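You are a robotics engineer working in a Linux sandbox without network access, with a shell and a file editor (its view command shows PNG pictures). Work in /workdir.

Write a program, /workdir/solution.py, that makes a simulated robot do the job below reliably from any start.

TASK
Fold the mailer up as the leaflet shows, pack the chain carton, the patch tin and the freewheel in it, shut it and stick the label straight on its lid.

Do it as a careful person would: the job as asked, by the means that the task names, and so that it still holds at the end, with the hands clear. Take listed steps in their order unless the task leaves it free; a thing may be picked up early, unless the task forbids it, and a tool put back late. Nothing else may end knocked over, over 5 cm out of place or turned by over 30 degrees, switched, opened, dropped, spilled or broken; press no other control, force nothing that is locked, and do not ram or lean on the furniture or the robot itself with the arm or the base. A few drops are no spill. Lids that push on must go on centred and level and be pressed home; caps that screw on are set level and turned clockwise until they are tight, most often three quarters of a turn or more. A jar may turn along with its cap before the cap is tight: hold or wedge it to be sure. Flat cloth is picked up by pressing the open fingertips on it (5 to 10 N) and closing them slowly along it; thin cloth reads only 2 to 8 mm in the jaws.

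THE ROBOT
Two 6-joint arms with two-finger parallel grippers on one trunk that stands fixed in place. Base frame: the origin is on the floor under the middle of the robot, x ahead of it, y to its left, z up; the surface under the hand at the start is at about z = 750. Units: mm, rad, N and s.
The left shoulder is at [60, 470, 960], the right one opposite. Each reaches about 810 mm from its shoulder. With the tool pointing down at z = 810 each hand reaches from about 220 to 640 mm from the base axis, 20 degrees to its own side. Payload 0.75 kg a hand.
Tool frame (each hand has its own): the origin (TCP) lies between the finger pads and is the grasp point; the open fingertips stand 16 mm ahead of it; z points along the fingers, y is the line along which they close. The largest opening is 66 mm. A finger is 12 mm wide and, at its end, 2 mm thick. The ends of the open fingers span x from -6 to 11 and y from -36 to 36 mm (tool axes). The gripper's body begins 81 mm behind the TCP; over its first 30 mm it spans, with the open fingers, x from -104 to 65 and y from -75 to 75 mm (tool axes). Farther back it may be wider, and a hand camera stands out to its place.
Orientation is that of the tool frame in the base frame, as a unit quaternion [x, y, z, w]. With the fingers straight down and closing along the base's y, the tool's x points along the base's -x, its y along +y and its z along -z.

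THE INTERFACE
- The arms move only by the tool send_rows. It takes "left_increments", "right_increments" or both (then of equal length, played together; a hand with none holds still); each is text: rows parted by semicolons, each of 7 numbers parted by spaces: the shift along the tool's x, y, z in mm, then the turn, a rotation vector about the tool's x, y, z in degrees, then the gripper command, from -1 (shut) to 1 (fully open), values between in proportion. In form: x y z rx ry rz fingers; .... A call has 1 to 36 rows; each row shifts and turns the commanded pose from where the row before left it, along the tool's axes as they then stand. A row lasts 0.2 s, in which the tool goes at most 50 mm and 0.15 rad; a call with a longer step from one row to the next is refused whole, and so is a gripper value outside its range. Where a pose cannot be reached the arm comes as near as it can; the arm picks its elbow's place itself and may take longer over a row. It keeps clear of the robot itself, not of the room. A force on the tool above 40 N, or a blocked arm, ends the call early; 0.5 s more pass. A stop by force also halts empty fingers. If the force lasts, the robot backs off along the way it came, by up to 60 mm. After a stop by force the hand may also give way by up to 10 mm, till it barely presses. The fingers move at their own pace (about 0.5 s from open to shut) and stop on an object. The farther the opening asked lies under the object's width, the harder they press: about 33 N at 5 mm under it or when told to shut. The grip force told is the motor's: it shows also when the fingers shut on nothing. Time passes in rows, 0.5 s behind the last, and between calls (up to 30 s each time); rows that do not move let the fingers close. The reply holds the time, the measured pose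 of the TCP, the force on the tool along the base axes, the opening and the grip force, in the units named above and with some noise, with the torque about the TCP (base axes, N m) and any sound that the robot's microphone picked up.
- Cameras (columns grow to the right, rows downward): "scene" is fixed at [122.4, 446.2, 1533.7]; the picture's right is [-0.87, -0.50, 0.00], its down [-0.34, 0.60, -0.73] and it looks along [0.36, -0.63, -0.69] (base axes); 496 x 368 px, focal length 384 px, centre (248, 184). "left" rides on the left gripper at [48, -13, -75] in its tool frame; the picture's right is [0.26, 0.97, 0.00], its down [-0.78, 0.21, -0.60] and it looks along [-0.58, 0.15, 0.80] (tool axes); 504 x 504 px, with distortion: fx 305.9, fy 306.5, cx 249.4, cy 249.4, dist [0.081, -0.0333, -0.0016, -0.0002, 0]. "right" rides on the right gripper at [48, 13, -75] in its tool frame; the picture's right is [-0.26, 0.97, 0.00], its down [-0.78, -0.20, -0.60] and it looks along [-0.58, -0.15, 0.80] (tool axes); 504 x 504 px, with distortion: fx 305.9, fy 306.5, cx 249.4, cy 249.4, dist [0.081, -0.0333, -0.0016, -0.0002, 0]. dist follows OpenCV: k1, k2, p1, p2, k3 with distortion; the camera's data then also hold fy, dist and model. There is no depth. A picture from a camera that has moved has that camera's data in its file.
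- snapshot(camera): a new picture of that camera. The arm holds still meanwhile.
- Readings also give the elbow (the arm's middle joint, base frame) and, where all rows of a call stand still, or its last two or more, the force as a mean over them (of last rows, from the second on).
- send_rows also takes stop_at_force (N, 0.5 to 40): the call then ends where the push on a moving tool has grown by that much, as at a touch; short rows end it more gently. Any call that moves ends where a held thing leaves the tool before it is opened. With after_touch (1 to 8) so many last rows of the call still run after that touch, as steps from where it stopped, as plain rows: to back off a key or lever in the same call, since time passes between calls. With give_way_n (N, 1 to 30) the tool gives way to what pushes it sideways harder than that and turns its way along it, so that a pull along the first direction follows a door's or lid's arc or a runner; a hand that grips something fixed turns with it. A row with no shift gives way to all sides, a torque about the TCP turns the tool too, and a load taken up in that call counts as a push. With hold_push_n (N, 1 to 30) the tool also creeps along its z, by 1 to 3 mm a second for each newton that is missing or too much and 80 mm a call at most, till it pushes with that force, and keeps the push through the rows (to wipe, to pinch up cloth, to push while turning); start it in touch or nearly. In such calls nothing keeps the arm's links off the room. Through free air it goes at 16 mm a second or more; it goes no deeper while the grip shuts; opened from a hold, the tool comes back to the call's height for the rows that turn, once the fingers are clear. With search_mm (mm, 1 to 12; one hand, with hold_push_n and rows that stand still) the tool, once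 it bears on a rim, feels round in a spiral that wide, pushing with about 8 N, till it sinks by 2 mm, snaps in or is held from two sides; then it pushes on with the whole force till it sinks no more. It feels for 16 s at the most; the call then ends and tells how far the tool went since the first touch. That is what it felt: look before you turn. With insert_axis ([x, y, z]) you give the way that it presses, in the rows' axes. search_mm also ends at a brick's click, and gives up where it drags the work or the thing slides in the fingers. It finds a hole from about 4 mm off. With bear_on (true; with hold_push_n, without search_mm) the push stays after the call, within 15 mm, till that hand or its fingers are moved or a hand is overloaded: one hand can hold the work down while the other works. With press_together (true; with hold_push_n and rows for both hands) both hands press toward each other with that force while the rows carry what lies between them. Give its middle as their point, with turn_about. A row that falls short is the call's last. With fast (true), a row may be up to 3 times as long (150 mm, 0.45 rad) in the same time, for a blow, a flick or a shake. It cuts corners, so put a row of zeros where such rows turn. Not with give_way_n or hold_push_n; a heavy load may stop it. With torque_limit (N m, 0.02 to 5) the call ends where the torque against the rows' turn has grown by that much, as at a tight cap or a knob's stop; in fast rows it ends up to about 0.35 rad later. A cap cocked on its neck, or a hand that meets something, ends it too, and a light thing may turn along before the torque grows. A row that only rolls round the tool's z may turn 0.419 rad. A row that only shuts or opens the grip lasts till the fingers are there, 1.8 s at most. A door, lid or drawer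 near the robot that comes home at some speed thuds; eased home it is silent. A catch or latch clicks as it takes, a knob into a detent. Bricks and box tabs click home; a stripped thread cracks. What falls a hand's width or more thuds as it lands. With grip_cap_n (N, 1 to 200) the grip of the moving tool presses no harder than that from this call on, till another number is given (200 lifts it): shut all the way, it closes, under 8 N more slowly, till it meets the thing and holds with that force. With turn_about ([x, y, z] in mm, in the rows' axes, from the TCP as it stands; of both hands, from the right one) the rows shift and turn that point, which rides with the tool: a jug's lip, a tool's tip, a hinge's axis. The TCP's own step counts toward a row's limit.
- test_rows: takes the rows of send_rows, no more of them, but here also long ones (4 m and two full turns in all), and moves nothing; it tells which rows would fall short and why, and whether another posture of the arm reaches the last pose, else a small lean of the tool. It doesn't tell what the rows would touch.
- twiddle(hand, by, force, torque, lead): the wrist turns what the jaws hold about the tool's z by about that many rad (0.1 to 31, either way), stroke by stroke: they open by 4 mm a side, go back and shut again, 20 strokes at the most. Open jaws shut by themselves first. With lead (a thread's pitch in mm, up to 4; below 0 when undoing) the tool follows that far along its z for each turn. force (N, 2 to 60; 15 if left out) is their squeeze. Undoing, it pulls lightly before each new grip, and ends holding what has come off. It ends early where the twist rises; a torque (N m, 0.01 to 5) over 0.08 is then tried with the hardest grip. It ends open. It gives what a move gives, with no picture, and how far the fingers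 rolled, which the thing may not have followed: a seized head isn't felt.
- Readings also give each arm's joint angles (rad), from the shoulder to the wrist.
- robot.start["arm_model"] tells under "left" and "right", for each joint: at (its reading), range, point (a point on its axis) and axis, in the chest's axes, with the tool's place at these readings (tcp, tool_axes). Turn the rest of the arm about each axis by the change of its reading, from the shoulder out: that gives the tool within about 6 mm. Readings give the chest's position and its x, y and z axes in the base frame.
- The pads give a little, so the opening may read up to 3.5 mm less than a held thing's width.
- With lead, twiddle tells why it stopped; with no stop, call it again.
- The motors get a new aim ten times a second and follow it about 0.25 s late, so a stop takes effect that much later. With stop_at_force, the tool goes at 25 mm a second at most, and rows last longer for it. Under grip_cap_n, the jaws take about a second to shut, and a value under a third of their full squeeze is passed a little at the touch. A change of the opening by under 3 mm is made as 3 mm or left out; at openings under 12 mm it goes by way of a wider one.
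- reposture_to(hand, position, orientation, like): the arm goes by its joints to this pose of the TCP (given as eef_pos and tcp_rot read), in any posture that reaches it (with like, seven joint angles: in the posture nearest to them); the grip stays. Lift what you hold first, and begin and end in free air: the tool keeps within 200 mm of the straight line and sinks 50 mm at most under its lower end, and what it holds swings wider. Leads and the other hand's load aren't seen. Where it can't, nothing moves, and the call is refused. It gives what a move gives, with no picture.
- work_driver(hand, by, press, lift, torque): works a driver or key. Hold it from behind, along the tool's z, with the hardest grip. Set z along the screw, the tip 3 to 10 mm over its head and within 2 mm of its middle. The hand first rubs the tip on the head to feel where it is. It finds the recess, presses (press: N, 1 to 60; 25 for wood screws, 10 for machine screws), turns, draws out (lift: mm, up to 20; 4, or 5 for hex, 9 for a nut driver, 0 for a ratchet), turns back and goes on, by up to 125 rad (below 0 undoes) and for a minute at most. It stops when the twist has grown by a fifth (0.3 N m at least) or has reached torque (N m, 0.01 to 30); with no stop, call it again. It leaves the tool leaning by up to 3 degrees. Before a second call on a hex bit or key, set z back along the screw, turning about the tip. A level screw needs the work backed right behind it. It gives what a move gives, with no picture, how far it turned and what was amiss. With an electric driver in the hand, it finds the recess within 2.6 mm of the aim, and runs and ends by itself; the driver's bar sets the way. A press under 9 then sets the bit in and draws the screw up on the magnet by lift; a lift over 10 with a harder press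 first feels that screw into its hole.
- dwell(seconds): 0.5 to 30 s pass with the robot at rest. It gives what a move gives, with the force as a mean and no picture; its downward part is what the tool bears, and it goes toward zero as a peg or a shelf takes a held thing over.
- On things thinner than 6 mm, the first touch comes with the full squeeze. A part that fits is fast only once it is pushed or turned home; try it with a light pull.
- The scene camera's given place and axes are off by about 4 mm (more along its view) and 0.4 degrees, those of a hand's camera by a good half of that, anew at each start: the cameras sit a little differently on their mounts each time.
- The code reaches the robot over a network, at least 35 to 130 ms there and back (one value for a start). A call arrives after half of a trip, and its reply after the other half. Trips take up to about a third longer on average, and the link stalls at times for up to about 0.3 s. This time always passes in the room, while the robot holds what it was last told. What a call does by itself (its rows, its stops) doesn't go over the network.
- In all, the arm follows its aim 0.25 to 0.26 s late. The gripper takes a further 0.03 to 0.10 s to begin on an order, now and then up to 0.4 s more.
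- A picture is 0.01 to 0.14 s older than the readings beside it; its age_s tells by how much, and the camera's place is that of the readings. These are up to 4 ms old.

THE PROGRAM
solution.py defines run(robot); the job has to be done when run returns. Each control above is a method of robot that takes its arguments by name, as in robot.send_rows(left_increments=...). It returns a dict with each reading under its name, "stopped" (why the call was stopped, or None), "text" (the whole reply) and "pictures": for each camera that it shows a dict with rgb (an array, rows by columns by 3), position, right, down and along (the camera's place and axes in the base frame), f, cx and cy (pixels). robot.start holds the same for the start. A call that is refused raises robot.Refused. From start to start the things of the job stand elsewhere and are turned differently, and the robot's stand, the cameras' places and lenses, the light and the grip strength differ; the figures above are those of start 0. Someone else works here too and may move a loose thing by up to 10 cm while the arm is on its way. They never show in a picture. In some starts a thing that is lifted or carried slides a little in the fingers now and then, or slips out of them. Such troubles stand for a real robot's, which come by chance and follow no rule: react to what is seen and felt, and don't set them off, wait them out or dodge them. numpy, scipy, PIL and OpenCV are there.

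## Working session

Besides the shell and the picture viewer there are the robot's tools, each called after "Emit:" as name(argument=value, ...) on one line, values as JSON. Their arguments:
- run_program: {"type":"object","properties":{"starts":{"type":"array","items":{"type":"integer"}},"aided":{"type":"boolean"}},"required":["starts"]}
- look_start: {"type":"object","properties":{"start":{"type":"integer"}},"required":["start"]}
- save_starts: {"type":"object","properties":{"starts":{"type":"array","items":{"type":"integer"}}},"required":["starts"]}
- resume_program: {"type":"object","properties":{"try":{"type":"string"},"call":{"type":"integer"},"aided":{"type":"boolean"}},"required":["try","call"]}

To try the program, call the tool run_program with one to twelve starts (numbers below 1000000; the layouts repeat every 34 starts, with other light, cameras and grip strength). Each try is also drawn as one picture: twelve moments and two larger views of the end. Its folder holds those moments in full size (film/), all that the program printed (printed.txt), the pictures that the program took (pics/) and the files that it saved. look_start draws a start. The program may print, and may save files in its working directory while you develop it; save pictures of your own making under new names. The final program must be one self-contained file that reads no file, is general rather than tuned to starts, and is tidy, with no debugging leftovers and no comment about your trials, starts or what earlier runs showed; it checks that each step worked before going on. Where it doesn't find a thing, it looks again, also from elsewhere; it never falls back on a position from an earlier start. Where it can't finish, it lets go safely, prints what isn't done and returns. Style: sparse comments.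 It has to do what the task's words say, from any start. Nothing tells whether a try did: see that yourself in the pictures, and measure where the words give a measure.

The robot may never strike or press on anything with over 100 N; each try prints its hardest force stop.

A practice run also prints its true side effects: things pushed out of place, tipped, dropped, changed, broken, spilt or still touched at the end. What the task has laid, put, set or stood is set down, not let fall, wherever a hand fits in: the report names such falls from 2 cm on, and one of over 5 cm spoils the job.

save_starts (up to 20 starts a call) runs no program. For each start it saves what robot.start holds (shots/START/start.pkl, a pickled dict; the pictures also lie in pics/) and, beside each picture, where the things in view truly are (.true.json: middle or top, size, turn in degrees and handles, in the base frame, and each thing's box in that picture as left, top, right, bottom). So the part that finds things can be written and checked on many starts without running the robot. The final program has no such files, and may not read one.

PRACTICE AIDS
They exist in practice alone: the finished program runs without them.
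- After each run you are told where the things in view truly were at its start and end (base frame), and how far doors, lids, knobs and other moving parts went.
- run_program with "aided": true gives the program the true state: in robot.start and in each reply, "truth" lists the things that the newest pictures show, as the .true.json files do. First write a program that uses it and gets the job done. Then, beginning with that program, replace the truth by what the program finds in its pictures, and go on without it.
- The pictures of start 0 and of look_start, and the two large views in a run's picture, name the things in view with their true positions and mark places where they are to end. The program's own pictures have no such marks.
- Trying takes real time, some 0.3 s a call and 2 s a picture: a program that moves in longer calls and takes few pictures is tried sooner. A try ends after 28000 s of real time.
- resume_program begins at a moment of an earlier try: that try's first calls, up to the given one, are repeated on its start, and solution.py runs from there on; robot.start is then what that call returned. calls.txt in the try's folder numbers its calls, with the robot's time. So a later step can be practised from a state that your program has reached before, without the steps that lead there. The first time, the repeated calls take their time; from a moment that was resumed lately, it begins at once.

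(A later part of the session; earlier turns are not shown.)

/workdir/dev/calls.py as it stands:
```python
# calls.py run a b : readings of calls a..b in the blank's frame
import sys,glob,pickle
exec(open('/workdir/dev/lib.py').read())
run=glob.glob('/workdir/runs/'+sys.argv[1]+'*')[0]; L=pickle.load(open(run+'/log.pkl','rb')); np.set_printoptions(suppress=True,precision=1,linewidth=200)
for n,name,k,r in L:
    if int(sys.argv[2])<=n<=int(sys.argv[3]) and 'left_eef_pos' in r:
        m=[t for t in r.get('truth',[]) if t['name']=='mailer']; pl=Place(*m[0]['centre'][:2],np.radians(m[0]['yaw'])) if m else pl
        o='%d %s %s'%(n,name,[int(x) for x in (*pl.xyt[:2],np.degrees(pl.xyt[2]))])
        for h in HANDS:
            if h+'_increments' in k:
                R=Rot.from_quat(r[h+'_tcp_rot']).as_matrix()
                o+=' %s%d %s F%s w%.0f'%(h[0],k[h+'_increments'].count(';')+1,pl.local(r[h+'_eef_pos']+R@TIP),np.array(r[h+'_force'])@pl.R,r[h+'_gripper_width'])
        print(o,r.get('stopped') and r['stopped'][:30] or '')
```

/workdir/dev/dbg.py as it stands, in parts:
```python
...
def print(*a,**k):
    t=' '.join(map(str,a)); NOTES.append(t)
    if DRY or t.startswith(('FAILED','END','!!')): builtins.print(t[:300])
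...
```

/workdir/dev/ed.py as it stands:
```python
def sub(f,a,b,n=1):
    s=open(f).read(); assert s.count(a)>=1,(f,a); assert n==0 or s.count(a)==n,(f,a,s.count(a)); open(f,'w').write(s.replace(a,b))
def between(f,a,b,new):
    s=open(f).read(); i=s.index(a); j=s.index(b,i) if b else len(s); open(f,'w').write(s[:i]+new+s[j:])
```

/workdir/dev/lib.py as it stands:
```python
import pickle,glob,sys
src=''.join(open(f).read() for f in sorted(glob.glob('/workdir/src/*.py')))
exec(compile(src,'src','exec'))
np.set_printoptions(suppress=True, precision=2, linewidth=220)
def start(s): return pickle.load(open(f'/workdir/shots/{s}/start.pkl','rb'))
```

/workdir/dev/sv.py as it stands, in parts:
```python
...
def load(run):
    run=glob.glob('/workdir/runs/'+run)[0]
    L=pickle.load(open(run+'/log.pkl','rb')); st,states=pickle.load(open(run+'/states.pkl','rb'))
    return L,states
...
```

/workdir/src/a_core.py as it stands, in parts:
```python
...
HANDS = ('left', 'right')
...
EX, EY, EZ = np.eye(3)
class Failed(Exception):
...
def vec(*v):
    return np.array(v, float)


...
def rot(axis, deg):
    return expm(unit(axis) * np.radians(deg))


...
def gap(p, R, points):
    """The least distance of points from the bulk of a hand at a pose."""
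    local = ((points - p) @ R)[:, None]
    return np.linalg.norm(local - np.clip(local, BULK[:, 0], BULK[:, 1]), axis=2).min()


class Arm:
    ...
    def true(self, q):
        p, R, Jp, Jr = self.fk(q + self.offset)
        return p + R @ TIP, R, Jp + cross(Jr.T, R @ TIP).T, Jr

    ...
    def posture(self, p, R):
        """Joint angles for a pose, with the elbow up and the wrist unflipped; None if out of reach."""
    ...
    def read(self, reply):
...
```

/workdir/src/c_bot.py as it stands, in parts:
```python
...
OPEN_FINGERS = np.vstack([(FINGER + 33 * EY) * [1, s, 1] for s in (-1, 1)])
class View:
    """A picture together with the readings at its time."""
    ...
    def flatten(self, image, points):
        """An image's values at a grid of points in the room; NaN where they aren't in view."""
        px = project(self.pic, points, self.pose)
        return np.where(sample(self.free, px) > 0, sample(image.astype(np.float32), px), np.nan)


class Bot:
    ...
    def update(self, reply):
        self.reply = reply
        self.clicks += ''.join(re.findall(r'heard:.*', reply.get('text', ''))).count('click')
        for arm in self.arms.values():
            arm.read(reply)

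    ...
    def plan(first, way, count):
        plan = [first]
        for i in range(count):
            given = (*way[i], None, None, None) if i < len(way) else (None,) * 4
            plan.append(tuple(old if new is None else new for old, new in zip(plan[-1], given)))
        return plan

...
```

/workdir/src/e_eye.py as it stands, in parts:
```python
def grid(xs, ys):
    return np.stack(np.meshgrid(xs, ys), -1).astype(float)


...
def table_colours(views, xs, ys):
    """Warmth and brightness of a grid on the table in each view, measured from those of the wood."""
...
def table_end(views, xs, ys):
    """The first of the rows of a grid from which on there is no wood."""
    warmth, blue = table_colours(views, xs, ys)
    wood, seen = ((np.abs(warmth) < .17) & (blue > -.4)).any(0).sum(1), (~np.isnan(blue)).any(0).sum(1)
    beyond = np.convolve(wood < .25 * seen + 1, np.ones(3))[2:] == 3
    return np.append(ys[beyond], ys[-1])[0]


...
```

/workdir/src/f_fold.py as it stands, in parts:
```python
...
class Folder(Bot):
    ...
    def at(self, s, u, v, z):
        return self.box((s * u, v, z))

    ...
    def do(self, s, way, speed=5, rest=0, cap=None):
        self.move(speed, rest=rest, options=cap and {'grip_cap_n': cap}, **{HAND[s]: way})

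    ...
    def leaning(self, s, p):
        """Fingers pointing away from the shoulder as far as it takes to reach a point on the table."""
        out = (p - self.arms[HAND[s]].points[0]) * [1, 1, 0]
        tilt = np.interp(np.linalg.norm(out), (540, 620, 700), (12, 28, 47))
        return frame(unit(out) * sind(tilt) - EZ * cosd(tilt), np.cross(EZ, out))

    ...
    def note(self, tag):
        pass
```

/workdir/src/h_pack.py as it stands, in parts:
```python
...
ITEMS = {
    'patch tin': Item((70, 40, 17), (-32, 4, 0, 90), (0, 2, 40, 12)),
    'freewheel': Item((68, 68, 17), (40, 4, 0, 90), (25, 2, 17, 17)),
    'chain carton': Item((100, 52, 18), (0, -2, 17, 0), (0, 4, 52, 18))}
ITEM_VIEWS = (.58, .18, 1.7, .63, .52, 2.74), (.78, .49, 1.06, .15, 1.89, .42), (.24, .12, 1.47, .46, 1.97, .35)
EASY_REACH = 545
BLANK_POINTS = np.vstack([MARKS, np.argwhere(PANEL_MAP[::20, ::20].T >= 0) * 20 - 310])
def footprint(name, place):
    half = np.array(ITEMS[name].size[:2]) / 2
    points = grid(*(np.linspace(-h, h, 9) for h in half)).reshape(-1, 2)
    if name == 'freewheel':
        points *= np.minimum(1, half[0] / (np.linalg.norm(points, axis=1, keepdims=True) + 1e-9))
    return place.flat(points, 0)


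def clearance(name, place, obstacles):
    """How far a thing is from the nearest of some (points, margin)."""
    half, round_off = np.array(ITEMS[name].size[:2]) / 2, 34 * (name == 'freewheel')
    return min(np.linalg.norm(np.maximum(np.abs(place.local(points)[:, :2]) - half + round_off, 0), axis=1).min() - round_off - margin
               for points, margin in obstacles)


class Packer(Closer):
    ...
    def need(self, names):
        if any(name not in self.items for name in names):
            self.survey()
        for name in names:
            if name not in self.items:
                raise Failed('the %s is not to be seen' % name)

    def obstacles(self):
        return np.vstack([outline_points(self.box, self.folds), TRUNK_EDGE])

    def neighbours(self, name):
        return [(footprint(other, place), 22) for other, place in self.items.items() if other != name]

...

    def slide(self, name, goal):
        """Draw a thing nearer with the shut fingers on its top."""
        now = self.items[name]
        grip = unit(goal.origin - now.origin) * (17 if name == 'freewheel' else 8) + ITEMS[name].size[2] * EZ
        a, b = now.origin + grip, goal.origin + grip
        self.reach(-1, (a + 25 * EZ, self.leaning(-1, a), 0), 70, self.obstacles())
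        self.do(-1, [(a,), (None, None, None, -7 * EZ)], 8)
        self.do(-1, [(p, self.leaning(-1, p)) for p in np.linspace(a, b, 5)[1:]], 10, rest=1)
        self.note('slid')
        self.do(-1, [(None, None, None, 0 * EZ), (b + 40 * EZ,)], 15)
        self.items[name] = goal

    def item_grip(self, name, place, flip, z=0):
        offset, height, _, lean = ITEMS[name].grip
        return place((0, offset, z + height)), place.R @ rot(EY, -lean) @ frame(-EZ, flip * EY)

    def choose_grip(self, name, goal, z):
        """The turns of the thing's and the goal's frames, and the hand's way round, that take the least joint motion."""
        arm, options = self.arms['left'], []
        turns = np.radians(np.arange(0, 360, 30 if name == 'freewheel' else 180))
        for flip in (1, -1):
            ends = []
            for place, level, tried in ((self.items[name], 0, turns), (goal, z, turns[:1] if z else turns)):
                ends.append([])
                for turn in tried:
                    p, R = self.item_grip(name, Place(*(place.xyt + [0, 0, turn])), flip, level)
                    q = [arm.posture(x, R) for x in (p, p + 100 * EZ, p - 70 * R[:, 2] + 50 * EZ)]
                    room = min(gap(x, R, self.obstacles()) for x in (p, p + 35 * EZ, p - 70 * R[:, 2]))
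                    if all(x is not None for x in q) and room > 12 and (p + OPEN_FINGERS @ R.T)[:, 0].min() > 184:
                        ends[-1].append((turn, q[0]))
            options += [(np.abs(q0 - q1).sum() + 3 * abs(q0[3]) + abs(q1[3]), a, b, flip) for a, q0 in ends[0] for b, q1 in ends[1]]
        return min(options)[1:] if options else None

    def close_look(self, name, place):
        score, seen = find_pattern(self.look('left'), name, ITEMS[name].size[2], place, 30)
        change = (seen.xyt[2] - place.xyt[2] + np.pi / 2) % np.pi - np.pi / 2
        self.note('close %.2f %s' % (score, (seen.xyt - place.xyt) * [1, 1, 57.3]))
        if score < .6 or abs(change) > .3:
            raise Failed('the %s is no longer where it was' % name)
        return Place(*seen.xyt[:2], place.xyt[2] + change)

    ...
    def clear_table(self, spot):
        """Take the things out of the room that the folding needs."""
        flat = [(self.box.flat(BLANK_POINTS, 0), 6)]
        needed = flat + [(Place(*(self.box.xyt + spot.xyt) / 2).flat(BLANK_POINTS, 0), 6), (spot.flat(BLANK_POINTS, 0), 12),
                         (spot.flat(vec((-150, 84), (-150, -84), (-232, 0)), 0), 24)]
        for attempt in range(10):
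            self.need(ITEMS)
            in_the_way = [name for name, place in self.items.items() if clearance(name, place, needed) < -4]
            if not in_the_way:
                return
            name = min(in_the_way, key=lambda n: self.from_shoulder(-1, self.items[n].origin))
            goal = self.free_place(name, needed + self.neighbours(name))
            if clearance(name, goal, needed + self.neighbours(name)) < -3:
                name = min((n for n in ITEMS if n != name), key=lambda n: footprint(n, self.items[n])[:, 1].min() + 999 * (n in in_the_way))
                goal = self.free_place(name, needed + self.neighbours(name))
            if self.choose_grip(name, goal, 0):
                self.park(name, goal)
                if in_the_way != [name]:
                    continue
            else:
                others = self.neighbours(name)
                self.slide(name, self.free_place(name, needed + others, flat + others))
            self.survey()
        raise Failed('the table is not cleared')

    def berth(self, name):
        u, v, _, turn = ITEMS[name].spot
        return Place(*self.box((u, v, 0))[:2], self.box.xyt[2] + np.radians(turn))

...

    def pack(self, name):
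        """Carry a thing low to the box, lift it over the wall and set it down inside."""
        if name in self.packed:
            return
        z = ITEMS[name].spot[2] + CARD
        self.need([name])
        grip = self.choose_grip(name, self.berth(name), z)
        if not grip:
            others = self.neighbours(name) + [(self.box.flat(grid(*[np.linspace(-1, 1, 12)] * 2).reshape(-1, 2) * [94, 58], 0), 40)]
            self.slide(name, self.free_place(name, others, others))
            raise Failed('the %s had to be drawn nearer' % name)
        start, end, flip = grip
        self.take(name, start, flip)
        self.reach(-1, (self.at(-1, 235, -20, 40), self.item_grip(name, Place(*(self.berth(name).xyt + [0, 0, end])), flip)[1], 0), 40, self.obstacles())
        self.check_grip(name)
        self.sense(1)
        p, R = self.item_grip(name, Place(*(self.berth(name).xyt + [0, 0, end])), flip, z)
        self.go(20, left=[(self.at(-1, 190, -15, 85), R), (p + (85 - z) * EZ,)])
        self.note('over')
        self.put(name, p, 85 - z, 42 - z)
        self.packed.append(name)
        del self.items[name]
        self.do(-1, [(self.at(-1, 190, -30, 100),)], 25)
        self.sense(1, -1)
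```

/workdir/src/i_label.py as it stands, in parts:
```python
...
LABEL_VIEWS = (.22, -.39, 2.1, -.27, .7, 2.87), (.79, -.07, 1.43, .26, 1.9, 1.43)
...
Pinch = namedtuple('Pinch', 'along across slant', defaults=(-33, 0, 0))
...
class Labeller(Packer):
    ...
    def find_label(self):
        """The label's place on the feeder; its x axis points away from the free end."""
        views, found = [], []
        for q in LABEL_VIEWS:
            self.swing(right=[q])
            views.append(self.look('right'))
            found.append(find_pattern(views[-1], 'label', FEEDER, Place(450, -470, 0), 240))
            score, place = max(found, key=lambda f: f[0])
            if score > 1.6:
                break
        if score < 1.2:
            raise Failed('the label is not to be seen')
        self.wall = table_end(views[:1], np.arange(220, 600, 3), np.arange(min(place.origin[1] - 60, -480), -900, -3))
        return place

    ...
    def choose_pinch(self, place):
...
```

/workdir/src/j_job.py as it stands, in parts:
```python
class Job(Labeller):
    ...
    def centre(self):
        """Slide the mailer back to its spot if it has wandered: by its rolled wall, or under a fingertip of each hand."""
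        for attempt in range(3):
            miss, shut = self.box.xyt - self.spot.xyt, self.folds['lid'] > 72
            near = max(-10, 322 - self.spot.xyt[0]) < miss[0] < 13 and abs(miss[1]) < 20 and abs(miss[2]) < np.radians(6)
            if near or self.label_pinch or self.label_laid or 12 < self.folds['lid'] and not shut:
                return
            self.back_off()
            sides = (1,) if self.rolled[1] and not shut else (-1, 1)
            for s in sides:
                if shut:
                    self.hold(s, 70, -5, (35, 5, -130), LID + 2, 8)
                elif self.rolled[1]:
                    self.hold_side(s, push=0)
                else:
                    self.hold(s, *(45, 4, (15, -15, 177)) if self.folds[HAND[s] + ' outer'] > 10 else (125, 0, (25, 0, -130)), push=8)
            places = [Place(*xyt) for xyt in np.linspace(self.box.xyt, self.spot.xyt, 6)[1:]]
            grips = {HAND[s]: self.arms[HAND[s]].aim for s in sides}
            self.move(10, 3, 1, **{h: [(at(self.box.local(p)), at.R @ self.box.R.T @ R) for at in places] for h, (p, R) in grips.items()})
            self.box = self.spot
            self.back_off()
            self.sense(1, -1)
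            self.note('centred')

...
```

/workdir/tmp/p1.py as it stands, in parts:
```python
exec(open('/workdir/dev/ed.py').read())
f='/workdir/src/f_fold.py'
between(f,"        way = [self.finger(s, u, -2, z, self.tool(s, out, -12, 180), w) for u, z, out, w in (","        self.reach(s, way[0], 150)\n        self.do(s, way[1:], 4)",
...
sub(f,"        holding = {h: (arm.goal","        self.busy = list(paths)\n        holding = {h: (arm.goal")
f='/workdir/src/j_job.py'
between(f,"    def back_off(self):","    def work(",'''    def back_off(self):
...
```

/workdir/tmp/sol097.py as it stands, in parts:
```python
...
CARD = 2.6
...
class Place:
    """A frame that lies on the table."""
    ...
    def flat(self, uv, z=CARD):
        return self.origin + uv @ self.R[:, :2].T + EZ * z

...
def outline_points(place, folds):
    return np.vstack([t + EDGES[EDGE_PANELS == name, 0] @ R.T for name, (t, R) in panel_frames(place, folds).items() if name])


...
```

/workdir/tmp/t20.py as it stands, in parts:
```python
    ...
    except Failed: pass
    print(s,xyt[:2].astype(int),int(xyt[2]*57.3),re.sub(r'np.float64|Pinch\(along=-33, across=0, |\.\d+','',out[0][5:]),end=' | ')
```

```bash
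cd /workdir; cat > /tmp/p.py <<'EOF'
exec(open('dev/ed.py').read())
f='src/h_pack.py'
between(f,"    def neighbours(self, name):","    def slide(self, name, goal):",'''    def neighbours(self, name, margin=22):
        return [(footprint(other, place), margin) for other, place in self.items.items() if other != name]

    def free_place(self, name, obstacles, on_the_way=None):
        """A place in easy reach and off the obstacles. With obstacles on the way, it is one that the thing can slide to."""
        now, places, solid = self.items[name], [], self.obstacles()
        for x, y in grid(np.arange(300, 610, 8), np.arange(60, 380, 8)).reshape(-1, 2):
            out = vec(x, y) - self.arms['left'].points[0, :2]
            radial = np.arctan2(out[1], out[0])
            for yaw in now.xyt[2:] if on_the_way else (0, np.pi / 2, radial):
                place = Place(x, y, yaw)
                points = footprint(name, place)
                reach = EASY_REACH + 45 * (1 if name == 'freewheel' else max(np.cos(2 * (yaw - radial)), 0))
                if np.linalg.norm(out) > reach or points[:, 0].min() < 275 or points[:, 1].max() > min(self.left_edge - 9, 320):
                    continue
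                score = np.clip(clearance(name, place, obstacles), -8 if on_the_way else -99, 3) + points[:, 1].min() / 40 + x / 200
                places.append((score - np.linalg.norm(place.origin - now.origin) / (25 if on_the_way else 400), place))
        best = -np.inf, None
        for score, place in sorted(places, key=lambda x: -x[0]):
            if on_the_way and score > best[0]:
                score += 3 * min(0, *(clearance(name, at, on_the_way) for at in course(now, place)[1:]))
                score += 3 * min(0, gap(place.origin + 17 * EZ, self.leaning(-1, place.origin), solid) - 20)
            if score > best[0] and any(self.grips(name, place, 0, flip) for flip in (1, -1)):
                best = score, place
        return best[1]

''')
between(f,"    def choose_grip(self, name, goal, z):","    def close_look(",'''    def grips(self, name, place, z, flip):
        """The turns of a thing's frame at which the hand can hold it in a place, each with the arm's posture."""
        arm, solid, found = self.arms['left'], self.obstacles(), []
        for turn in np.radians(np.arange(0, 360, 360 if z else 30 if name == 'freewheel' else 180)):
            p, R = self.item_grip(name, Place(*(place.xyt + [0, 0, turn])), flip, z)
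            if min(gap(x, R, solid) for x in (p, p + 35 * EZ, p - 70 * R[:, 2])) > 12 and (p + OPEN_FINGERS @ R.T)[:, 0].min() > 184:
                q = [arm.posture(x, R) for x in (p, p + 100 * EZ, p - 70 * R[:, 2] + 50 * EZ)]
                if all(x is not None for x in q):
                    found.append((turn, q[0]))
        return found

    def choose_grip(self, name, goal, z):
        """The turns of the thing's and the goal's frames, and the hand's way round, that take the least joint motion."""
        options = [(np.abs(q0 - q1).sum() + 3 * abs(q0[3]) + abs(q1[3]), a, b, flip) for flip in (1, -1)
                   for (a, q0), (b, q1) in product(self.grips(name, self.items[name], 0, flip), self.grips(name, goal, z, flip))]
        return min(options)[1:] if options else None

''')
sub(f,'''def clearance(name, place, obstacles):''','''def course(start, end):
    return [Place(*xyt) for xyt in np.linspace(start.xyt, end.xyt, 6)]


def clearance(name, place, obstacles):''')
sub(f,'''    def pack(self, name):''','''    def draw_nearer(self, name):
        """Slide a thing to where the hand can take it. A neighbour that bars the way is set aside first."""
        box = [(outline_points(self.box, self.folds), 30)]
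        goal = self.free_place(name, box + self.neighbours(name), box + self.neighbours(name, 4))
        way = [(footprint(name, at), 2) for at in course(self.items[name], goal)[1:]] + [(footprint(name, goal), 15)]
        for other in [n for n in self.items if n != name and clearance(n, self.items[n], way) < 0]:
            aside = self.free_place(other, box + self.neighbours(other) + [(points, 22) for points, _ in way])
            if self.choose_grip(other, aside, 0):
                self.park(other, aside)
        self.slide(name, goal)
        self.survey()

    def pack(self, name):''')
between(f,"        self.need([name])\n        grip =","        start, end, flip = grip",'''        self.need([name])
        if not self.choose_grip(name, self.berth(name), z):
            self.draw_nearer(name)
            self.need([name])
        grip = self.choose_grip(name, self.berth(name), z)
        if not grip:
            raise Failed('the %s is out of reach' % name)
''')
sub(f,'''                others = self.neighbours(name)
                self.slide(name, self.free_place(name, needed + others, flat + others))''','''                self.slide(name, self.free_place(name, needed + self.neighbours(name), flat + self.neighbours(name, 8)))''')
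f='src/j_job.py'
sub(f,"            places = [Place(*xyt) for xyt in np.linspace(self.box.xyt, self.spot.xyt, 6)[1:]]","            places = course(self.box, self.spot)[1:]")
EOF
python /tmp/p.py
cat > dev/plan.py <<'EOF'
# offline check of the item planning: plan.py from to [seed]
import sys,glob,json,pickle,time,numpy as np
s={'__name__':'sol'}; exec(compile(''.join(open(f).read() for f in sorted(glob.glob('/workdir/src/*.py'))),'sol','exec'),s); globals().update({k:v for k,v in s.items() if k[0]!='_'})
TRAY={'front':90,'back':90,'lid':-31,**{h+' '+n:a for h in HANDS for n,a in (('outer',90),('top',86),('inner',94),('front ear',90),('back ear',90))}}
EDGE={}
for f in glob.glob('/workdir/runs/*_start*/notes.txt'):
    if int(f.split('/')[-2][:3])>=95:
        m=re.search(r'room (\d+) (\d+)',open(f).read())
        if m: EDGE[int(f.split('start')[1].split('/')[0])%34]=int(m.group(1)),int(m.group(2))
def truth(n):
    T={}
    for f in glob.glob('/workdir/shots/%d/pics/*.true.json'%n):
        t=json.load(open(f))
        for x in t if isinstance(t,list) else [v for v in t.values() if isinstance(v,list)][0]: T[x['name']]=x
    return T
class Sim(Job):
    def survey(s): s.items=dict(s.real)
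    def others(s,n): return [(footprint(o,p),0) for o,p in s.real.items() if o!=n] or [(np.array([[9e3,0,0]]),0)]
    def park(s,n,g):
        s.log.append('park %s (%d,%d) c%d'%(n[:2],*g.xyt[:2],min(99,clearance(n,g,s.others(n))))); s.bad|=clearance(n,g,s.others(n))<8; s.real[n]=s.items[n]=g
    def slide(s,n,g):
        c=min(clearance(n,at,s.others(n)) for at in course(s.real[n],g)[1:]); k=min(clearance(n,at,[(s.box.flat(BLANK_POINTS,0),0)]) for at in course(s.real[n],g)[1:]) if not s.folds['back'] else 99
        h=min(gap(at.origin+17*EZ,s.leaning(-1,at.origin),s.obstacles()) for at in course(s.real[n],g))
        ok=all(s.arms['left'].posture(at.origin+z*EZ,s.leaning(-1,at.origin)) is not None for at in course(s.real[n],g)[::5] for z in (17,70))
        s.log.append('slide %s (%d,%d)->(%d,%d) c%d k%d h%d%s'%(n[:2],*s.real[n].xyt[:2],*g.xyt[:2],min(c,99),min(k,99),min(h,99),'' if ok else ' NOREACH')); s.bad|=c<0 or h<5 or not ok or k<0; s.real[n]=s.items[n]=g
seed=int(sys.argv[3]) if len(sys.argv)>3 else 0
for n in range(int(sys.argv[1]),int(sys.argv[2])):
    rng=np.random.default_rng(seed*100+n); T=truth(n); S=pickle.load(open('/workdir/shots/%d/start.pkl'%n,'rb'))
    if any(k not in T for k in (*ITEMS,'mailer')): print(n,'no truth',[k for k in (*ITEMS,'mailer') if k not in T]); continue
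    b=Sim(type('R',(),{'start':S})); P=lambda k:Place(*T[k]['centre'][:2],np.radians(T[k]['yaw']))
    b.real={k:P(k) for k in ITEMS}; b.box=P('mailer'); b.log=[]; b.bad=False
    back,b.left_edge=EDGE.get(n,(700,next(e for e in (292,344,395) if e>max(footprint(k,p)[:,1].max() for k,p in b.real.items())+5)))
    def shove():
        for _ in range(50):
            k=list(b.real)[rng.integers(len(b.real))]; a=rng.uniform(0,6.28); p=Place(*(b.real[k].xyt+[*rng.uniform(40,100)*vec(np.cos(a),np.sin(a)),rng.uniform(-.5,.5)])); F=footprint(k,p)
            if F[:,1].max()<b.left_edge and 205<F[:,0].min() and F[:,0].max()<720 and clearance(k,p,b.others(k)+[(b.box.flat(BLANK_POINTS,0) if not b.folds['back'] else outline_points(b.box,b.folds),0)])>10:
                b.real[k]=p; b.log.append('SHOVE %s (%d,%d,%d)'%(k[:2],*p.xyt[:2],np.degrees(p.xyt[2]))); return
    b.spot=Place(min(back-298,348),-25,-np.pi/2); t=time.process_time()
    try:
        if seed%2: shove()
        b.clear_table(b.spot); b.log.append('|'); b.box=Place(350,-27,-np.pi/2); b.folds.update(TRAY)
        if seed and not seed%2: shove()
        b.survey()
        for k in ITEMS:
            for i in range(3):
                if b.choose_grip(k,b.berth(k),ITEMS[k].spot[2]+CARD): break
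                b.draw_nearer(k)
            else: raise Failed('no grip '+k)
            if clearance(k,b.real[k],b.others(k))<8: b.log.append('TIGHT %s %d'%(k[:2],clearance(k,b.real[k],b.others(k))))
            del b.real[k],b.items[k]
    except Exception as e: b.log.append('FAILED %r'%e); b.bad=True
    print(n,'BAD' if b.bad else 'ok',b.left_edge,'%.0fs'%(time.process_time()-t),'; '.join(b.log)[:400],flush=True)
EOF
export OMP_NUM_THREADS=1; (python dev/plan.py 0 17 > tmp/pa.txt 2>&1 &  python dev/plan.py 17 34 > tmp/pb.txt 2>&1; wait); cat tmp/pa.txt tmp/pb.txt
```

```text
0 ok 299 6s park ch (596,260) c99; slide pa (535,88)->(516,172) c28 k99 h99; slide fr (519,-24)->(388,252) c9 k30 h70; |
1 ok 393 3s park pa (604,300) c60; park fr (508,284) c27; |
2 ok 387 4s park ch (604,292) c52; park fr (356,284) c31; |
3 ok 395 3s park pa (604,300) c99; park fr (508,284) c27; |
4 ok 396 4s park fr (604,284) c92; park ch (356,292) c29; |
5 ok 290 2s park fr (516,244) c25; park pa (420,260) c27; |
6 ok 395 5s park fr (564,284) c25; park ch (452,292) c28; |; park fr (340,284) c28; slide pa (636,251)->(524,196) c35 k99 h37
7 ok 305 4s park fr (604,260) c36; slide pa (577,-25)->(412,236) c18 k78 h63; |
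8 ok 390 4s park fr (604,284) c53; park pa (444,300) c27; |
9 ok 344 1s park ch (532,292) c29; |
10 ok 393 3s park fr (388,284) c26; slide pa (572,72)->(532,172) c40 k48 h79; |
11 ok 396 3s park fr (604,284) c92; park ch (492,292) c28; |
12 ok 293 2s park pa (476,260) c25; park fr (380,244) c27; |; slide ch (537,195)->(532,204) c99 k99 h42
13 ok 393 4s park fr (604,284) c46; |
14 ok 390 2s park fr (532,284) c27; |
15 ok 386 4s park fr (604,284) c58; slide ch (595,63)->(556,172) c53 k99 h99; |
16 ok 353 1s park pa (500,300) c28; |
17 ok 392 4s park fr (604,284) c99; park ch (492,292) c28; |
18 ok 395 2s park pa (604,300) c99; park ch (492,292) c27; |
19 ok 395 1s park pa (500,300) c26; |
20 ok 347 4s park fr (604,284) c99; park ch (492,292) c28; park pa (380,300) c27; |
21 ok 292 2s park fr (428,244) c32; park pa (332,260) c27; |
22 ok 396 2s park fr (484,284) c25; park pa (388,300) c27; |
23 ok 292 5s park fr (604,244) c82; slide pa (257,144)->(428,244) c99 k8 h12; park ch (516,228) c28; |
24 ok 292 4s park fr (604,244) c74; park ch (492,252) c28; |; slide pa (611,98)->(556,156) c32 k99 h25
25 ok 341 5s park fr (604,284) c95; park pa (508,300) c27; slide ch (615,101)->(564,180) c41 k91 h96; |
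26 ok 344 2s park fr (468,284) c27; park ch (356,292) c28; |
27 ok 292 2s park ch (588,252) c99; slide pa (609,38)->(508,164) c33 k81 h78; |
28 ok 392 2s park pa (604,300) c99; park ch (516,268) c26; |
29 ok 395 3s park fr (604,284) c57; |
30 ok 395 3s park fr (604,284) c99; park ch (492,292) c28; |
31 ok 292 3s park fr (428,244) c29; park pa (596,260) c99; park ch (548,188) c26; |
32 ok 344 4s park fr (604,284) c94; park pa (508,300) c27; park ch (396,292) c27; |
33 ok 392 1s park ch (516,292) c27; |
```

```bash
cd /workdir; export OMP_NUM_THREADS=1; (for s in 1 3 5; do python dev/plan.py 0 34 $s; done > tmp/pa.txt 2>&1 &  for s in 2 4 6; do python dev/plan.py 0 34 $s; done > tmp/pb.txt 2>&1; wait); cat tmp/pa.txt tmp/pb.txt | wc -l; cat tmp/pa.txt tmp/pb.txt | grep -E "BAD|TIGHT|rror"
```

```text
204
7 BAD 305 4s SHOVE pa (623,-21,-31); park fr (604,260) c36; slide pa (623,-21)->(404,236) c8 k98 h73 NOREACH; |
23 BAD 292 5s SHOVE pa (237,95,-107); park fr (604,244) c82; slide pa (237,95)->(308,156) c99 k10 h1; park pa (508,260) c27; park ch (500,188) c26; |; slide ch (500,188)->(500,196) c99 k99 h18
0 BAD 299 6s park ch (596,260) c99; slide pa (535,88)->(516,172) c28 k99 h99; slide fr (519,-24)->(388,252) c9 k30 h70; |; SHOVE pa (494,136,19); slide pa (494,136)->(484,252) c22 k99 h0
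1 BAD 393 3s park pa (604,300) c60; park fr (508,284) c27; |; SHOVE ch (527,108,6); slide ch (527,108)->(548,196) c99 k99 h3
10 BAD 393 3s park fr (388,284) c26; slide pa (572,72)->(532,172) c40 k48 h79; |; SHOVE pa (505,112,-169); slide pa (505,112)->(540,204) c21 k99 h0
5 BAD 290 2s park fr (516,244) c25; park pa (420,260) c27; |; SHOVE ch (528,114,-73); slide ch (528,114)->(524,180) c99 k99 h0
5 BAD 290 5s park fr (516,244) c25; park pa (420,260) c27; |; SHOVE ch (507,127,-29); slide ch (507,127)->(532,180) c99 k99 h0
12 BAD 293 2s park pa (476,260) c25; park fr (380,244) c27; |; SHOVE ch (516,157,-167); slide ch (516,157)->(524,188) c99 k99 h3
```

```bash
cd /workdir; cat > /tmp/p.py <<'EOF'
exec(open('dev/ed.py').read())
f='src/h_pack.py'
sub(f,"""                score += 3 * min(0, gap(place.origin + 17 * EZ, self.leaning(-1, place.origin), solid) - 20)
""","")
sub(f,"now, places, solid = self.items[name], [], self.obstacles()","now, places = self.items[name], []")
between(f,"        a, b = now.origin + grip, goal.origin + grip","        self.note('slid')",'''        points, solid = np.linspace(now.origin, goal.origin, 5) + grip, self.obstacles()
        ways = [[(p, self.leaning(-1, p) @ rot(EZ, roll)) for p in points] for roll in (0, 45, -45, 90, -90)]
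        way = max(ways, key=lambda way: min(20, *(gap(p + z * EZ, R, solid) for p, R in way for z in (0, 40))))
        self.reach(-1, (points[0] + 25 * EZ, way[0][1], 0), 70, solid)
        self.do(-1, [way[0], (None, None, None, -7 * EZ)], 8)
        self.do(-1, way[1:], 10, rest=1)
''')
sub(f,"(b + 40 * EZ,)], 15)","(points[-1] + 40 * EZ,)], 15)")
sub('src/f_fold.py',"(540, 620, 700), (12, 28, 47)","(540, 620, 700, 750), (12, 28, 47, 58)")
f='dev/plan.py'
sub(f,"h=min(gap(at.origin+17*EZ,s.leaning(-1,at.origin),s.obstacles()) for at in course(s.real[n],g))","h=max(min(gap(at.origin+z*EZ,s.leaning(-1,at.origin)@rot(EZ,r),s.obstacles()) for at in course(s.real[n],g) for z in (17,57)) for r in (0,45,-45,90,-90))")
EOF
python /tmp/p.py; export OMP_NUM_THREADS=1; (for s in 0 1 3 5; do python dev/plan.py 0 34 $s; done > tmp/pa.txt 2>&1 &  for s in 2 4 6 8; do python dev/plan.py 0 34 $s; done > tmp/pb.txt 2>&1; wait); cat tmp/pa.txt tmp/pb.txt | wc -l; cat tmp/pa.txt tmp/pb.txt | grep -E "BAD|TIGHT|rror"
```

```text
272
23 BAD 292 5s SHOVE pa (237,95,-107); park fr (604,244) c82; slide pa (237,95)->(308,156) c99 k10 h3; park pa (508,260) c27; park ch (500,188) c26; |; slide ch (500,188)->(500,196) c99 k99 h30
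0 BAD 299 6s park ch (596,260) c99; slide pa (535,88)->(516,172) c28 k99 h99; slide fr (519,-24)->(388,252) c9 k30 h79; |; SHOVE pa (494,136,19); slide pa (494,136)->(484,252) c22 k99 h2
1 BAD 393 3s park pa (604,300) c60; park fr (508,284) c27; |; SHOVE ch (527,108,6); slide ch (527,108)->(548,196) c99 k99 h0
10 BAD 393 3s park fr (388,284) c26; slide pa (572,72)->(532,172) c40 k48 h90; |; SHOVE pa (505,112,-169); slide pa (505,112)->(540,204) c21 k99 h0
5 BAD 290 2s park fr (516,244) c25; park pa (420,260) c27; |; SHOVE ch (528,114,-73); slide ch (528,114)->(516,156) c99 k99 h0
5 BAD 290 5s park fr (516,244) c25; park pa (420,260) c27; |; SHOVE ch (507,127,-29); slide ch (507,127)->(532,180) c99 k99 h0
13 BAD 393 4s park fr (604,284) c46; |; SHOVE ch (553,90,33); slide ch (553,90)->(516,172) c99 k99 h0
5 BAD 290 3s park fr (516,244) c25; park pa (420,260) c27; |; SHOVE ch (555,100,-35); slide ch (555,100)->(548,148) c99 k99 h4
```

```bash
cd /workdir; python - <<'EOF'
import sys,glob,json,pickle,time,numpy as np
src=open('dev/plan.py').read().split('class Sim')[0]; exec(src)
W={}
for f in glob.glob('/workdir/runs/*_start*/notes.txt'):
    if int(f.split('/')[-2][:3])>=95:
        m=re.search(r'room (\d+) (\d+) (-\d+)',open(f).read())
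        if m: W[int(f.split('start')[1].split('/')[0])%34]=int(m.group(3))
for n in range(34):
    T=truth(n); l=T.get('label')
    if not l: print(n,'none'); continue
    S=pickle.load(open('/workdir/shots/%d/start.pkl'%n,'rb')); b=Job(type('R',(),{'start':S})); b.box=Place(372,-28,-np.pi/2)
    o=[]
    for wall in ([W[n]] if n in W else [-640]):
        b.wall=wall
        yaw=(l['yaw']+90+90)%180-90
        try:
            b.note=lambda t:o.append(t[6:].replace('np.float64','').replace('Pinch(along=-33, across=0, ',''))
            b.choose_pinch(Place(*l['centre'][:2],np.radians(yaw)))
        except Failed as e: pass
    print(n,l['centre'][:2],yaw,W.get(n),EDGE.get(n),o)
EOF
```

```text
0 [598.0, -476.0] -1.0 -736 (718, 299) ['(3.3333333333333335), slant=20), 35)']
1 [508.0, -374.0] 10.0 -435 (673, 393) ['(124.16575780364498), slant=-40), 40)']
2 [531.0, -399.0] -28.0 -642 (691, 387) ['(0.0), slant=10), 35)']
3 [481.0, -437.0] -37.0 -635 (703, 395) ['(0.0), slant=10), 35)']
4 [544.0, -439.0] -27.0 -638 (679, 396) ['(2.678933695690527), slant=10), 35)']
5 [386.0, -462.0] -10.0 -742 (646, 290) ['(8.912651082735692), slant=30), 35)']
6 [401.0, -515.0] -9.0 -577 (718, 395) ['(36.67467038365927), slant=-30), 35)']
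7 [458.0, -502.0] -33.0 -737 (697, 305) ['(0.0), slant=10), 35)']
8 [340.0, -441.0] -17.0 -639 (697, 390) ['(31.48439508493676), slant=-10), 45)']
9 [492.0, -417.0] -34.0 -687 (676, 344) ['(0.0), slant=10), 35)']
10 [541.0, -463.0] 31.0 -643 (718, 393) ['(53.69521994724116), slant=-10), 60)']
11 [430.0, -452.0] 29.0 -637 (676, 396) ['(53.62819829149702), slant=-10), 60)']
12 [311.0, -612.0] 20.0 -740 (625, 293) ['(77.69428411628606), slant=-20), 60)']
13 [590.0, -471.0] 33.0 -638 (676, 393) ['(69.21400813510141), slant=-20), 60)']
14 [473.0, -450.0] 3.0 -641 (718, 390) ['(21.54685143152305), slant=-20), 35)']
15 [529.0, -491.0] -32.0 -646 (688, 386) ['(3.3333333333333335), slant=0), 35)']
16 [512.0, -478.0] 35.0 -689 (718, 353) ['(27.02581988016627), slant=-10), 45)']
17 [442.0, -330.0] -33.0 -642 (625, 392) ['(0.0), slant=10), 35)']
18 [474.0, -525.0] 10.0 -582 (664, 395) ['(647.0448810931156), slant=-40), 55)']
19 none
20 [453.0, -517.0] -36.0 -684 (655, 347) ['(0.0), slant=10), 35)']
21 [374.0, -526.0] -29.0 None None ['(3.3333333333333335), slant=0), 35)']
22 [428.0, -481.0] 18.0 -641 (673, 396) ['(46.52612802299604), slant=-30), 40)']
23 [588.0, -486.0] 12.0 None None ['(36.72499695985244), slant=-30), 35)']
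24 [397.0, -486.0] 14.0 None None ['(36.72403329636166), slant=-30), 35)']
25 [488.0, -413.0] 6.0 -693 (679, 341) ['(3.3333333333333335), slant=20), 35)']
26 [509.0, -356.0] -22.0 None None ['(0.0), slant=10), 35)']
27 [454.0, -467.0] 26.0 None None ['(59.938680863462245), slant=-10), 60)']
28 [433.0, -515.0] 19.0 -642 (685, 392) ['(64.4212086077872), slant=-40), 35)']
29 [535.0, -447.0] 12.0 None None ['(36.65528116821256), slant=-30), 35)']
30 [482.0, -358.0] 12.0 None None ['(3.3333333333333335), slant=20), 35)']
31 [443.0, -397.0] -4.0 None None ['(8.866195201107388), slant=30), 35)']
32 [387.0, -493.0] -10.0 -685 (688, 344) ['(3.3333333333333335), slant=20), 35)']
33 [536.0, -489.0] -25.0 -641 (667, 392) ['(3.3333333333333335), slant=0), 35)']
```

```bash
cd /workdir; cat dev/snap.py; python dev/calls.py 107_start120 15 24 | cut -c1-100; python - <<'EOF'
import pickle
for r in ('107_start120','107_start108'):
    L=pickle.load(open('runs/%s/log.pkl'%r,'rb'))
    print([(n,k.get('camera')) for n,a,k,_ in L if a=='snapshot'][:16])
EOF
```

```text
# snap.py scale run:call ... : snapshots (the first at or after that call) side by side
import sys,glob,pickle,cv2,numpy as np
k=float(sys.argv[1]); ims=[]; C={}
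for a in sys.argv[2:]:
    r,c=a.split(':')[:2]; r=glob.glob('/workdir/runs/'+r)[0]
    if r not in C: C[r]=pickle.load(open(r+'/log.pkl','rb'))
    n,_,kw,rep=next(x for x in C[r] if x[0]>=int(c) and x[1]=='snapshot'); im=rep['pictures'][kw['camera']]['rgb'][...,::-1]
    im=np.pad(im,((0,504-im.shape[0]),(0,504-im.shape[1]),(0,0))); im=(255*(im/255.)**.75).astype(np.uint8); ims.append(im); print(n,kw['camera'],end='; ')
c=min(len(ims),3 if len(ims)!=4 else 2)
while len(ims)%c: ims.append(ims[0]*0)
im=np.vstack([np.hstack(ims[i:i+c]) for i in range(0,len(ims),c)])
cv2.imwrite('/workdir/tmp/m.png',cv2.resize(im,None,fx=k,fy=k,interpolation=cv2.INTER_CUBIC if k>1 else cv2.INTER_AREA))
15 send_rows [361, -159, -96] l16 [-209.2   14.6  198.1] F[ 9.4  4.5 -1.8] w66 
17 send_rows [361, -159, -96] l24 [-131.3 -134.6  167.9] F[-10.9  -6.6  -2.5] w66 
19 send_rows [361, -159, -96] l12 [-508.1  -25.1  253.3] F[2.9 8.4 0.8] w66 
20 send_rows [361, -159, -96] r21 [251.3 110.5 318.1] F[-3.2  6.4  2.3] w66 
22 send_rows [361, -159, -96] r21 [185.   48.6 257. ] F[ 3.8 -8.1 -4. ] w66 
23 send_rows [361, -159, -96] l16 [-412.3  -59.3  164.8] F[1.4 2.7 3.5] w66 
24 send_rows [361, -159, -96] l28 [-286.8   97.3  267.5] F[-1.   0.6 -3.9] w66 
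[(3, 'right'), (5, 'right'), (7, 'right'), (9, 'right'), (12, 'left'), (14, 'left'), (16, 'left'), (18, 'left'), (21, 'right'), (25, 'left'), (27, 'left'), (29, 'left'), (31, 'left'), (33, 'left'), (44, 'left'), (46, 'left')]
[(3, 'right'), (5, 'right'), (7, 'right'), (9, 'right'), (12, 'left'), (14, 'left'), (16, 'left'), (18, 'left'), (21, 'right'), (25, 'left'), (27, 'left'), (29, 'left'), (31, 'left'), (33, 'left'), (44, 'left'), (46, 'left')]
```

```bash
cd /workdir; cat > dev/wall.py <<'EOF'
import sys,glob,json,pickle,time,numpy as np
src=open('/workdir/dev/plan.py').read().split('TRAY=')[0]; exec(src)
def load(run):
    L=pickle.load(open(run+'/log.pkl','rb')); st,states=pickle.load(open(run+'/states.pkl','rb'))
    S=L[0][3]; b=Job(type('R',(),{'start':S})); return L,states,b
def view(L,states,b,n):
    _,a,k,r=next(x for x in L if x[0]==n); h=k['camera']
    vars(b.arms[h]).update({k:v for k,v in states[n]['arms'][h].items()}); return View(r['pictures'][h],b.arms[h])
if __name__=='__main__':
    ims=[]
    for run in sys.argv[1:]:
        L,states,b=load('/workdir/runs/'+run); v=view(L,states,b,21)
        xs,ys=np.arange(220,600,3),np.arange(-400,-900,-3)
        w,bl=table_colours([v],xs,ys); wood=((np.abs(w)<.17)&(bl>-.4)).any(0)
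        P=Place(0,0,0).flat(grid(xs,ys),0); im=np.dstack([np.nan_to_num(v.flatten(v.pic['rgb'][...,c],P)) for c in (2,1,0)])
        im=np.hstack([im,np.dstack([wood*255]*3),np.dstack([np.nan_to_num(np.clip(w[0]*300+128,0,255))]*3)])
        ims.append(np.hstack([v.pic['rgb'][...,::-1],cv2.resize(im.astype(np.uint8),(1000,504))]))
    cv2.imwrite('/workdir/tmp/m.png',cv2.resize(np.vstack(ims),None,fx=.7,fy=.7,interpolation=cv2.INTER_AREA))
EOF
python dev/wall.py 107_start120 107_start108
```

```text
(no output)
```

View /workdir/tmp/m.png

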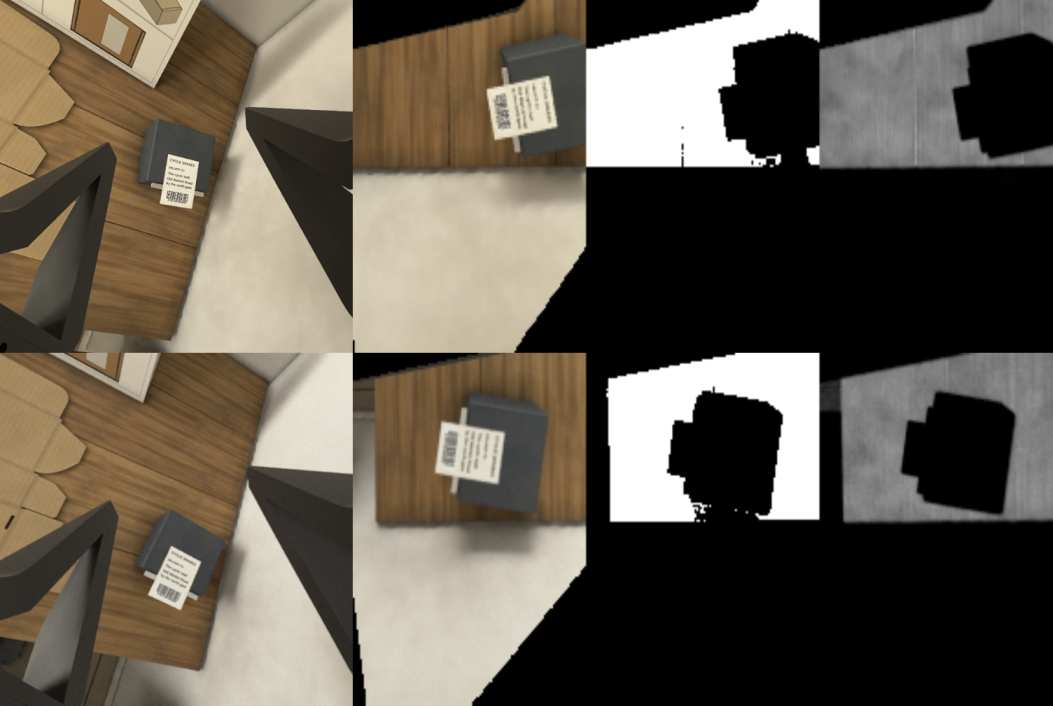

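```bash
cd /workdir; cat > /tmp/p.py <<'EOF'
exec(open('dev/ed.py').read())
f='src/e_eye.py'
sub(f,'''    """The first of the rows of a grid from which on there is no wood."""''','''    """The row of a grid at which the wood ends."""''')
sub(f,"""np.ones(3))[2:] == 3
    return np.append(ys[beyond], ys[-1])[0]""","""np.ones(3))[2:] == 3
    beyond[:wood.argmax()] = False
    return np.append(ys[beyond], ys[-1])[0]""")
sub('src/i_label.py',"np.arange(min(place.origin[1] - 60, -480), -900, -3))","np.arange(-380, -820, -3))")
EOF
python /tmp/p.py; cat > /tmp/w.py <<'EOF'
src=open('/workdir/dev/wall.py').read().split("if __name__")[0]; exec(src)
for run in sorted(glob.glob('/workdir/runs/10[57]_*')+glob.glob('/workdir/runs/09[5-9]_*')):
    try:
        L,states,b=load(run)
        if L[0][0]!=0: continue
        ns=[n for n,a,k,_ in L if a=='snapshot' and k['camera']=='right' and np.abs(states[n]['arms']['right']['goal']-LABEL_VIEWS[0]).max()<.01]
        nl=[n for n,a,k,_ in L if a=='snapshot' and k['camera']=='left' and min(np.abs(states[n]['arms']['left']['goal']-q).max() for q in ITEM_VIEWS)<.01][:3]
        print(run[-12:],int(run.split('start')[1])%34,[int(table_end([view(L,states,b,n)],np.arange(220,600,3),np.arange(-380,-820,-3))) for n in ns],table_end([view(L,states,b,n) for n in nl],np.arange(280, 600, 3), np.arange(200, 440, 3)),flush=True)
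    except Exception as e: print(run,repr(e)[:80])
EOF
python /tmp/w.py
```

```text
/workdir/runs/095_start26 KeyError('left')
s/096_start1 1 [] 395
/096_start10 10 [-641] 392
/096_start11 11 [] 398
/096_start13 13 [-638] 395
/096_start14 14 [] 392
s/096_start2 2 [] 398
s/096_start3 3 [-635] 398
s/096_start4 4 [-638] 398
s/096_start5 5 [] 290
s/096_start6 6 [] 395
s/096_start8 8 [] 389
s/096_start9 9 [] 344
s/097_start1 1 [-638, -638] 395
/097_start10 10 [-644, -641] 389
/workdir/runs/097_start12 KeyError(466)
/workdir/runs/097_start13 EOFError('Ran out of input')
/097_start17 17 [-641] 392
/workdir/runs/097_start2 EOFError('Ran out of input')
/097_start22 22 [-641, -638, -638, -638, -638] 395
s/097_start5 5 [-743] 290
s/097_start8 8 [-641] 389
s/097_start9 9 [-686, -686, -686] 344
/098_start11 11 [-638] 398
/098_start12 12 [-740, -740] 293
/098_start15 15 [-647] 386
/098_start17 17 [-641] 392
/098_start20 20 [-686] 347
/098_start25 25 [-695] 341
/098_start28 28 [-641] 392
s/098_start3 3 [-635] 398
s/098_start5 5 [-743] 290
s/098_start7 7 [-737, -737] 305
/workdir/runs/099_start17 KeyError('left')
105_start100 32 [-686, -686] 344
105_start101 33 [-641, -638] 392
105_start102 0 [-737] 299
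105_start103 1 [-638, -638] 392
105_start104 2 [-641, -641] 389
105_start105 3 [-635, -638, -635] 395
105_start106 4 [-638, -638] 398
105_start107 5 [-740, -740] 290
105_start108 6 [-641, -638] 395
105_start109 7 [-737, -734] 296
105_start110 8 [-641] 389
105_start111 9 [-686, -689, -689] 344
107_start102 0 [-737, -737] 296
107_start108 6 [-638] 395
107_start112 10 [-644, -641] 392
107_start113 11 [-638, -638] 398
107_start114 12 [-740, -740] 296
107_start115 13 [-638] 395
107_start116 14 [-641] 389
107_start117 15 [-647, -647] 386
107_start118 16 [-689, -689] 344
107_start119 17 [-641] 389
107_start120 18 [-638, -635, -635, -635, -635] 395
107_start121 19 [-635] 395
```

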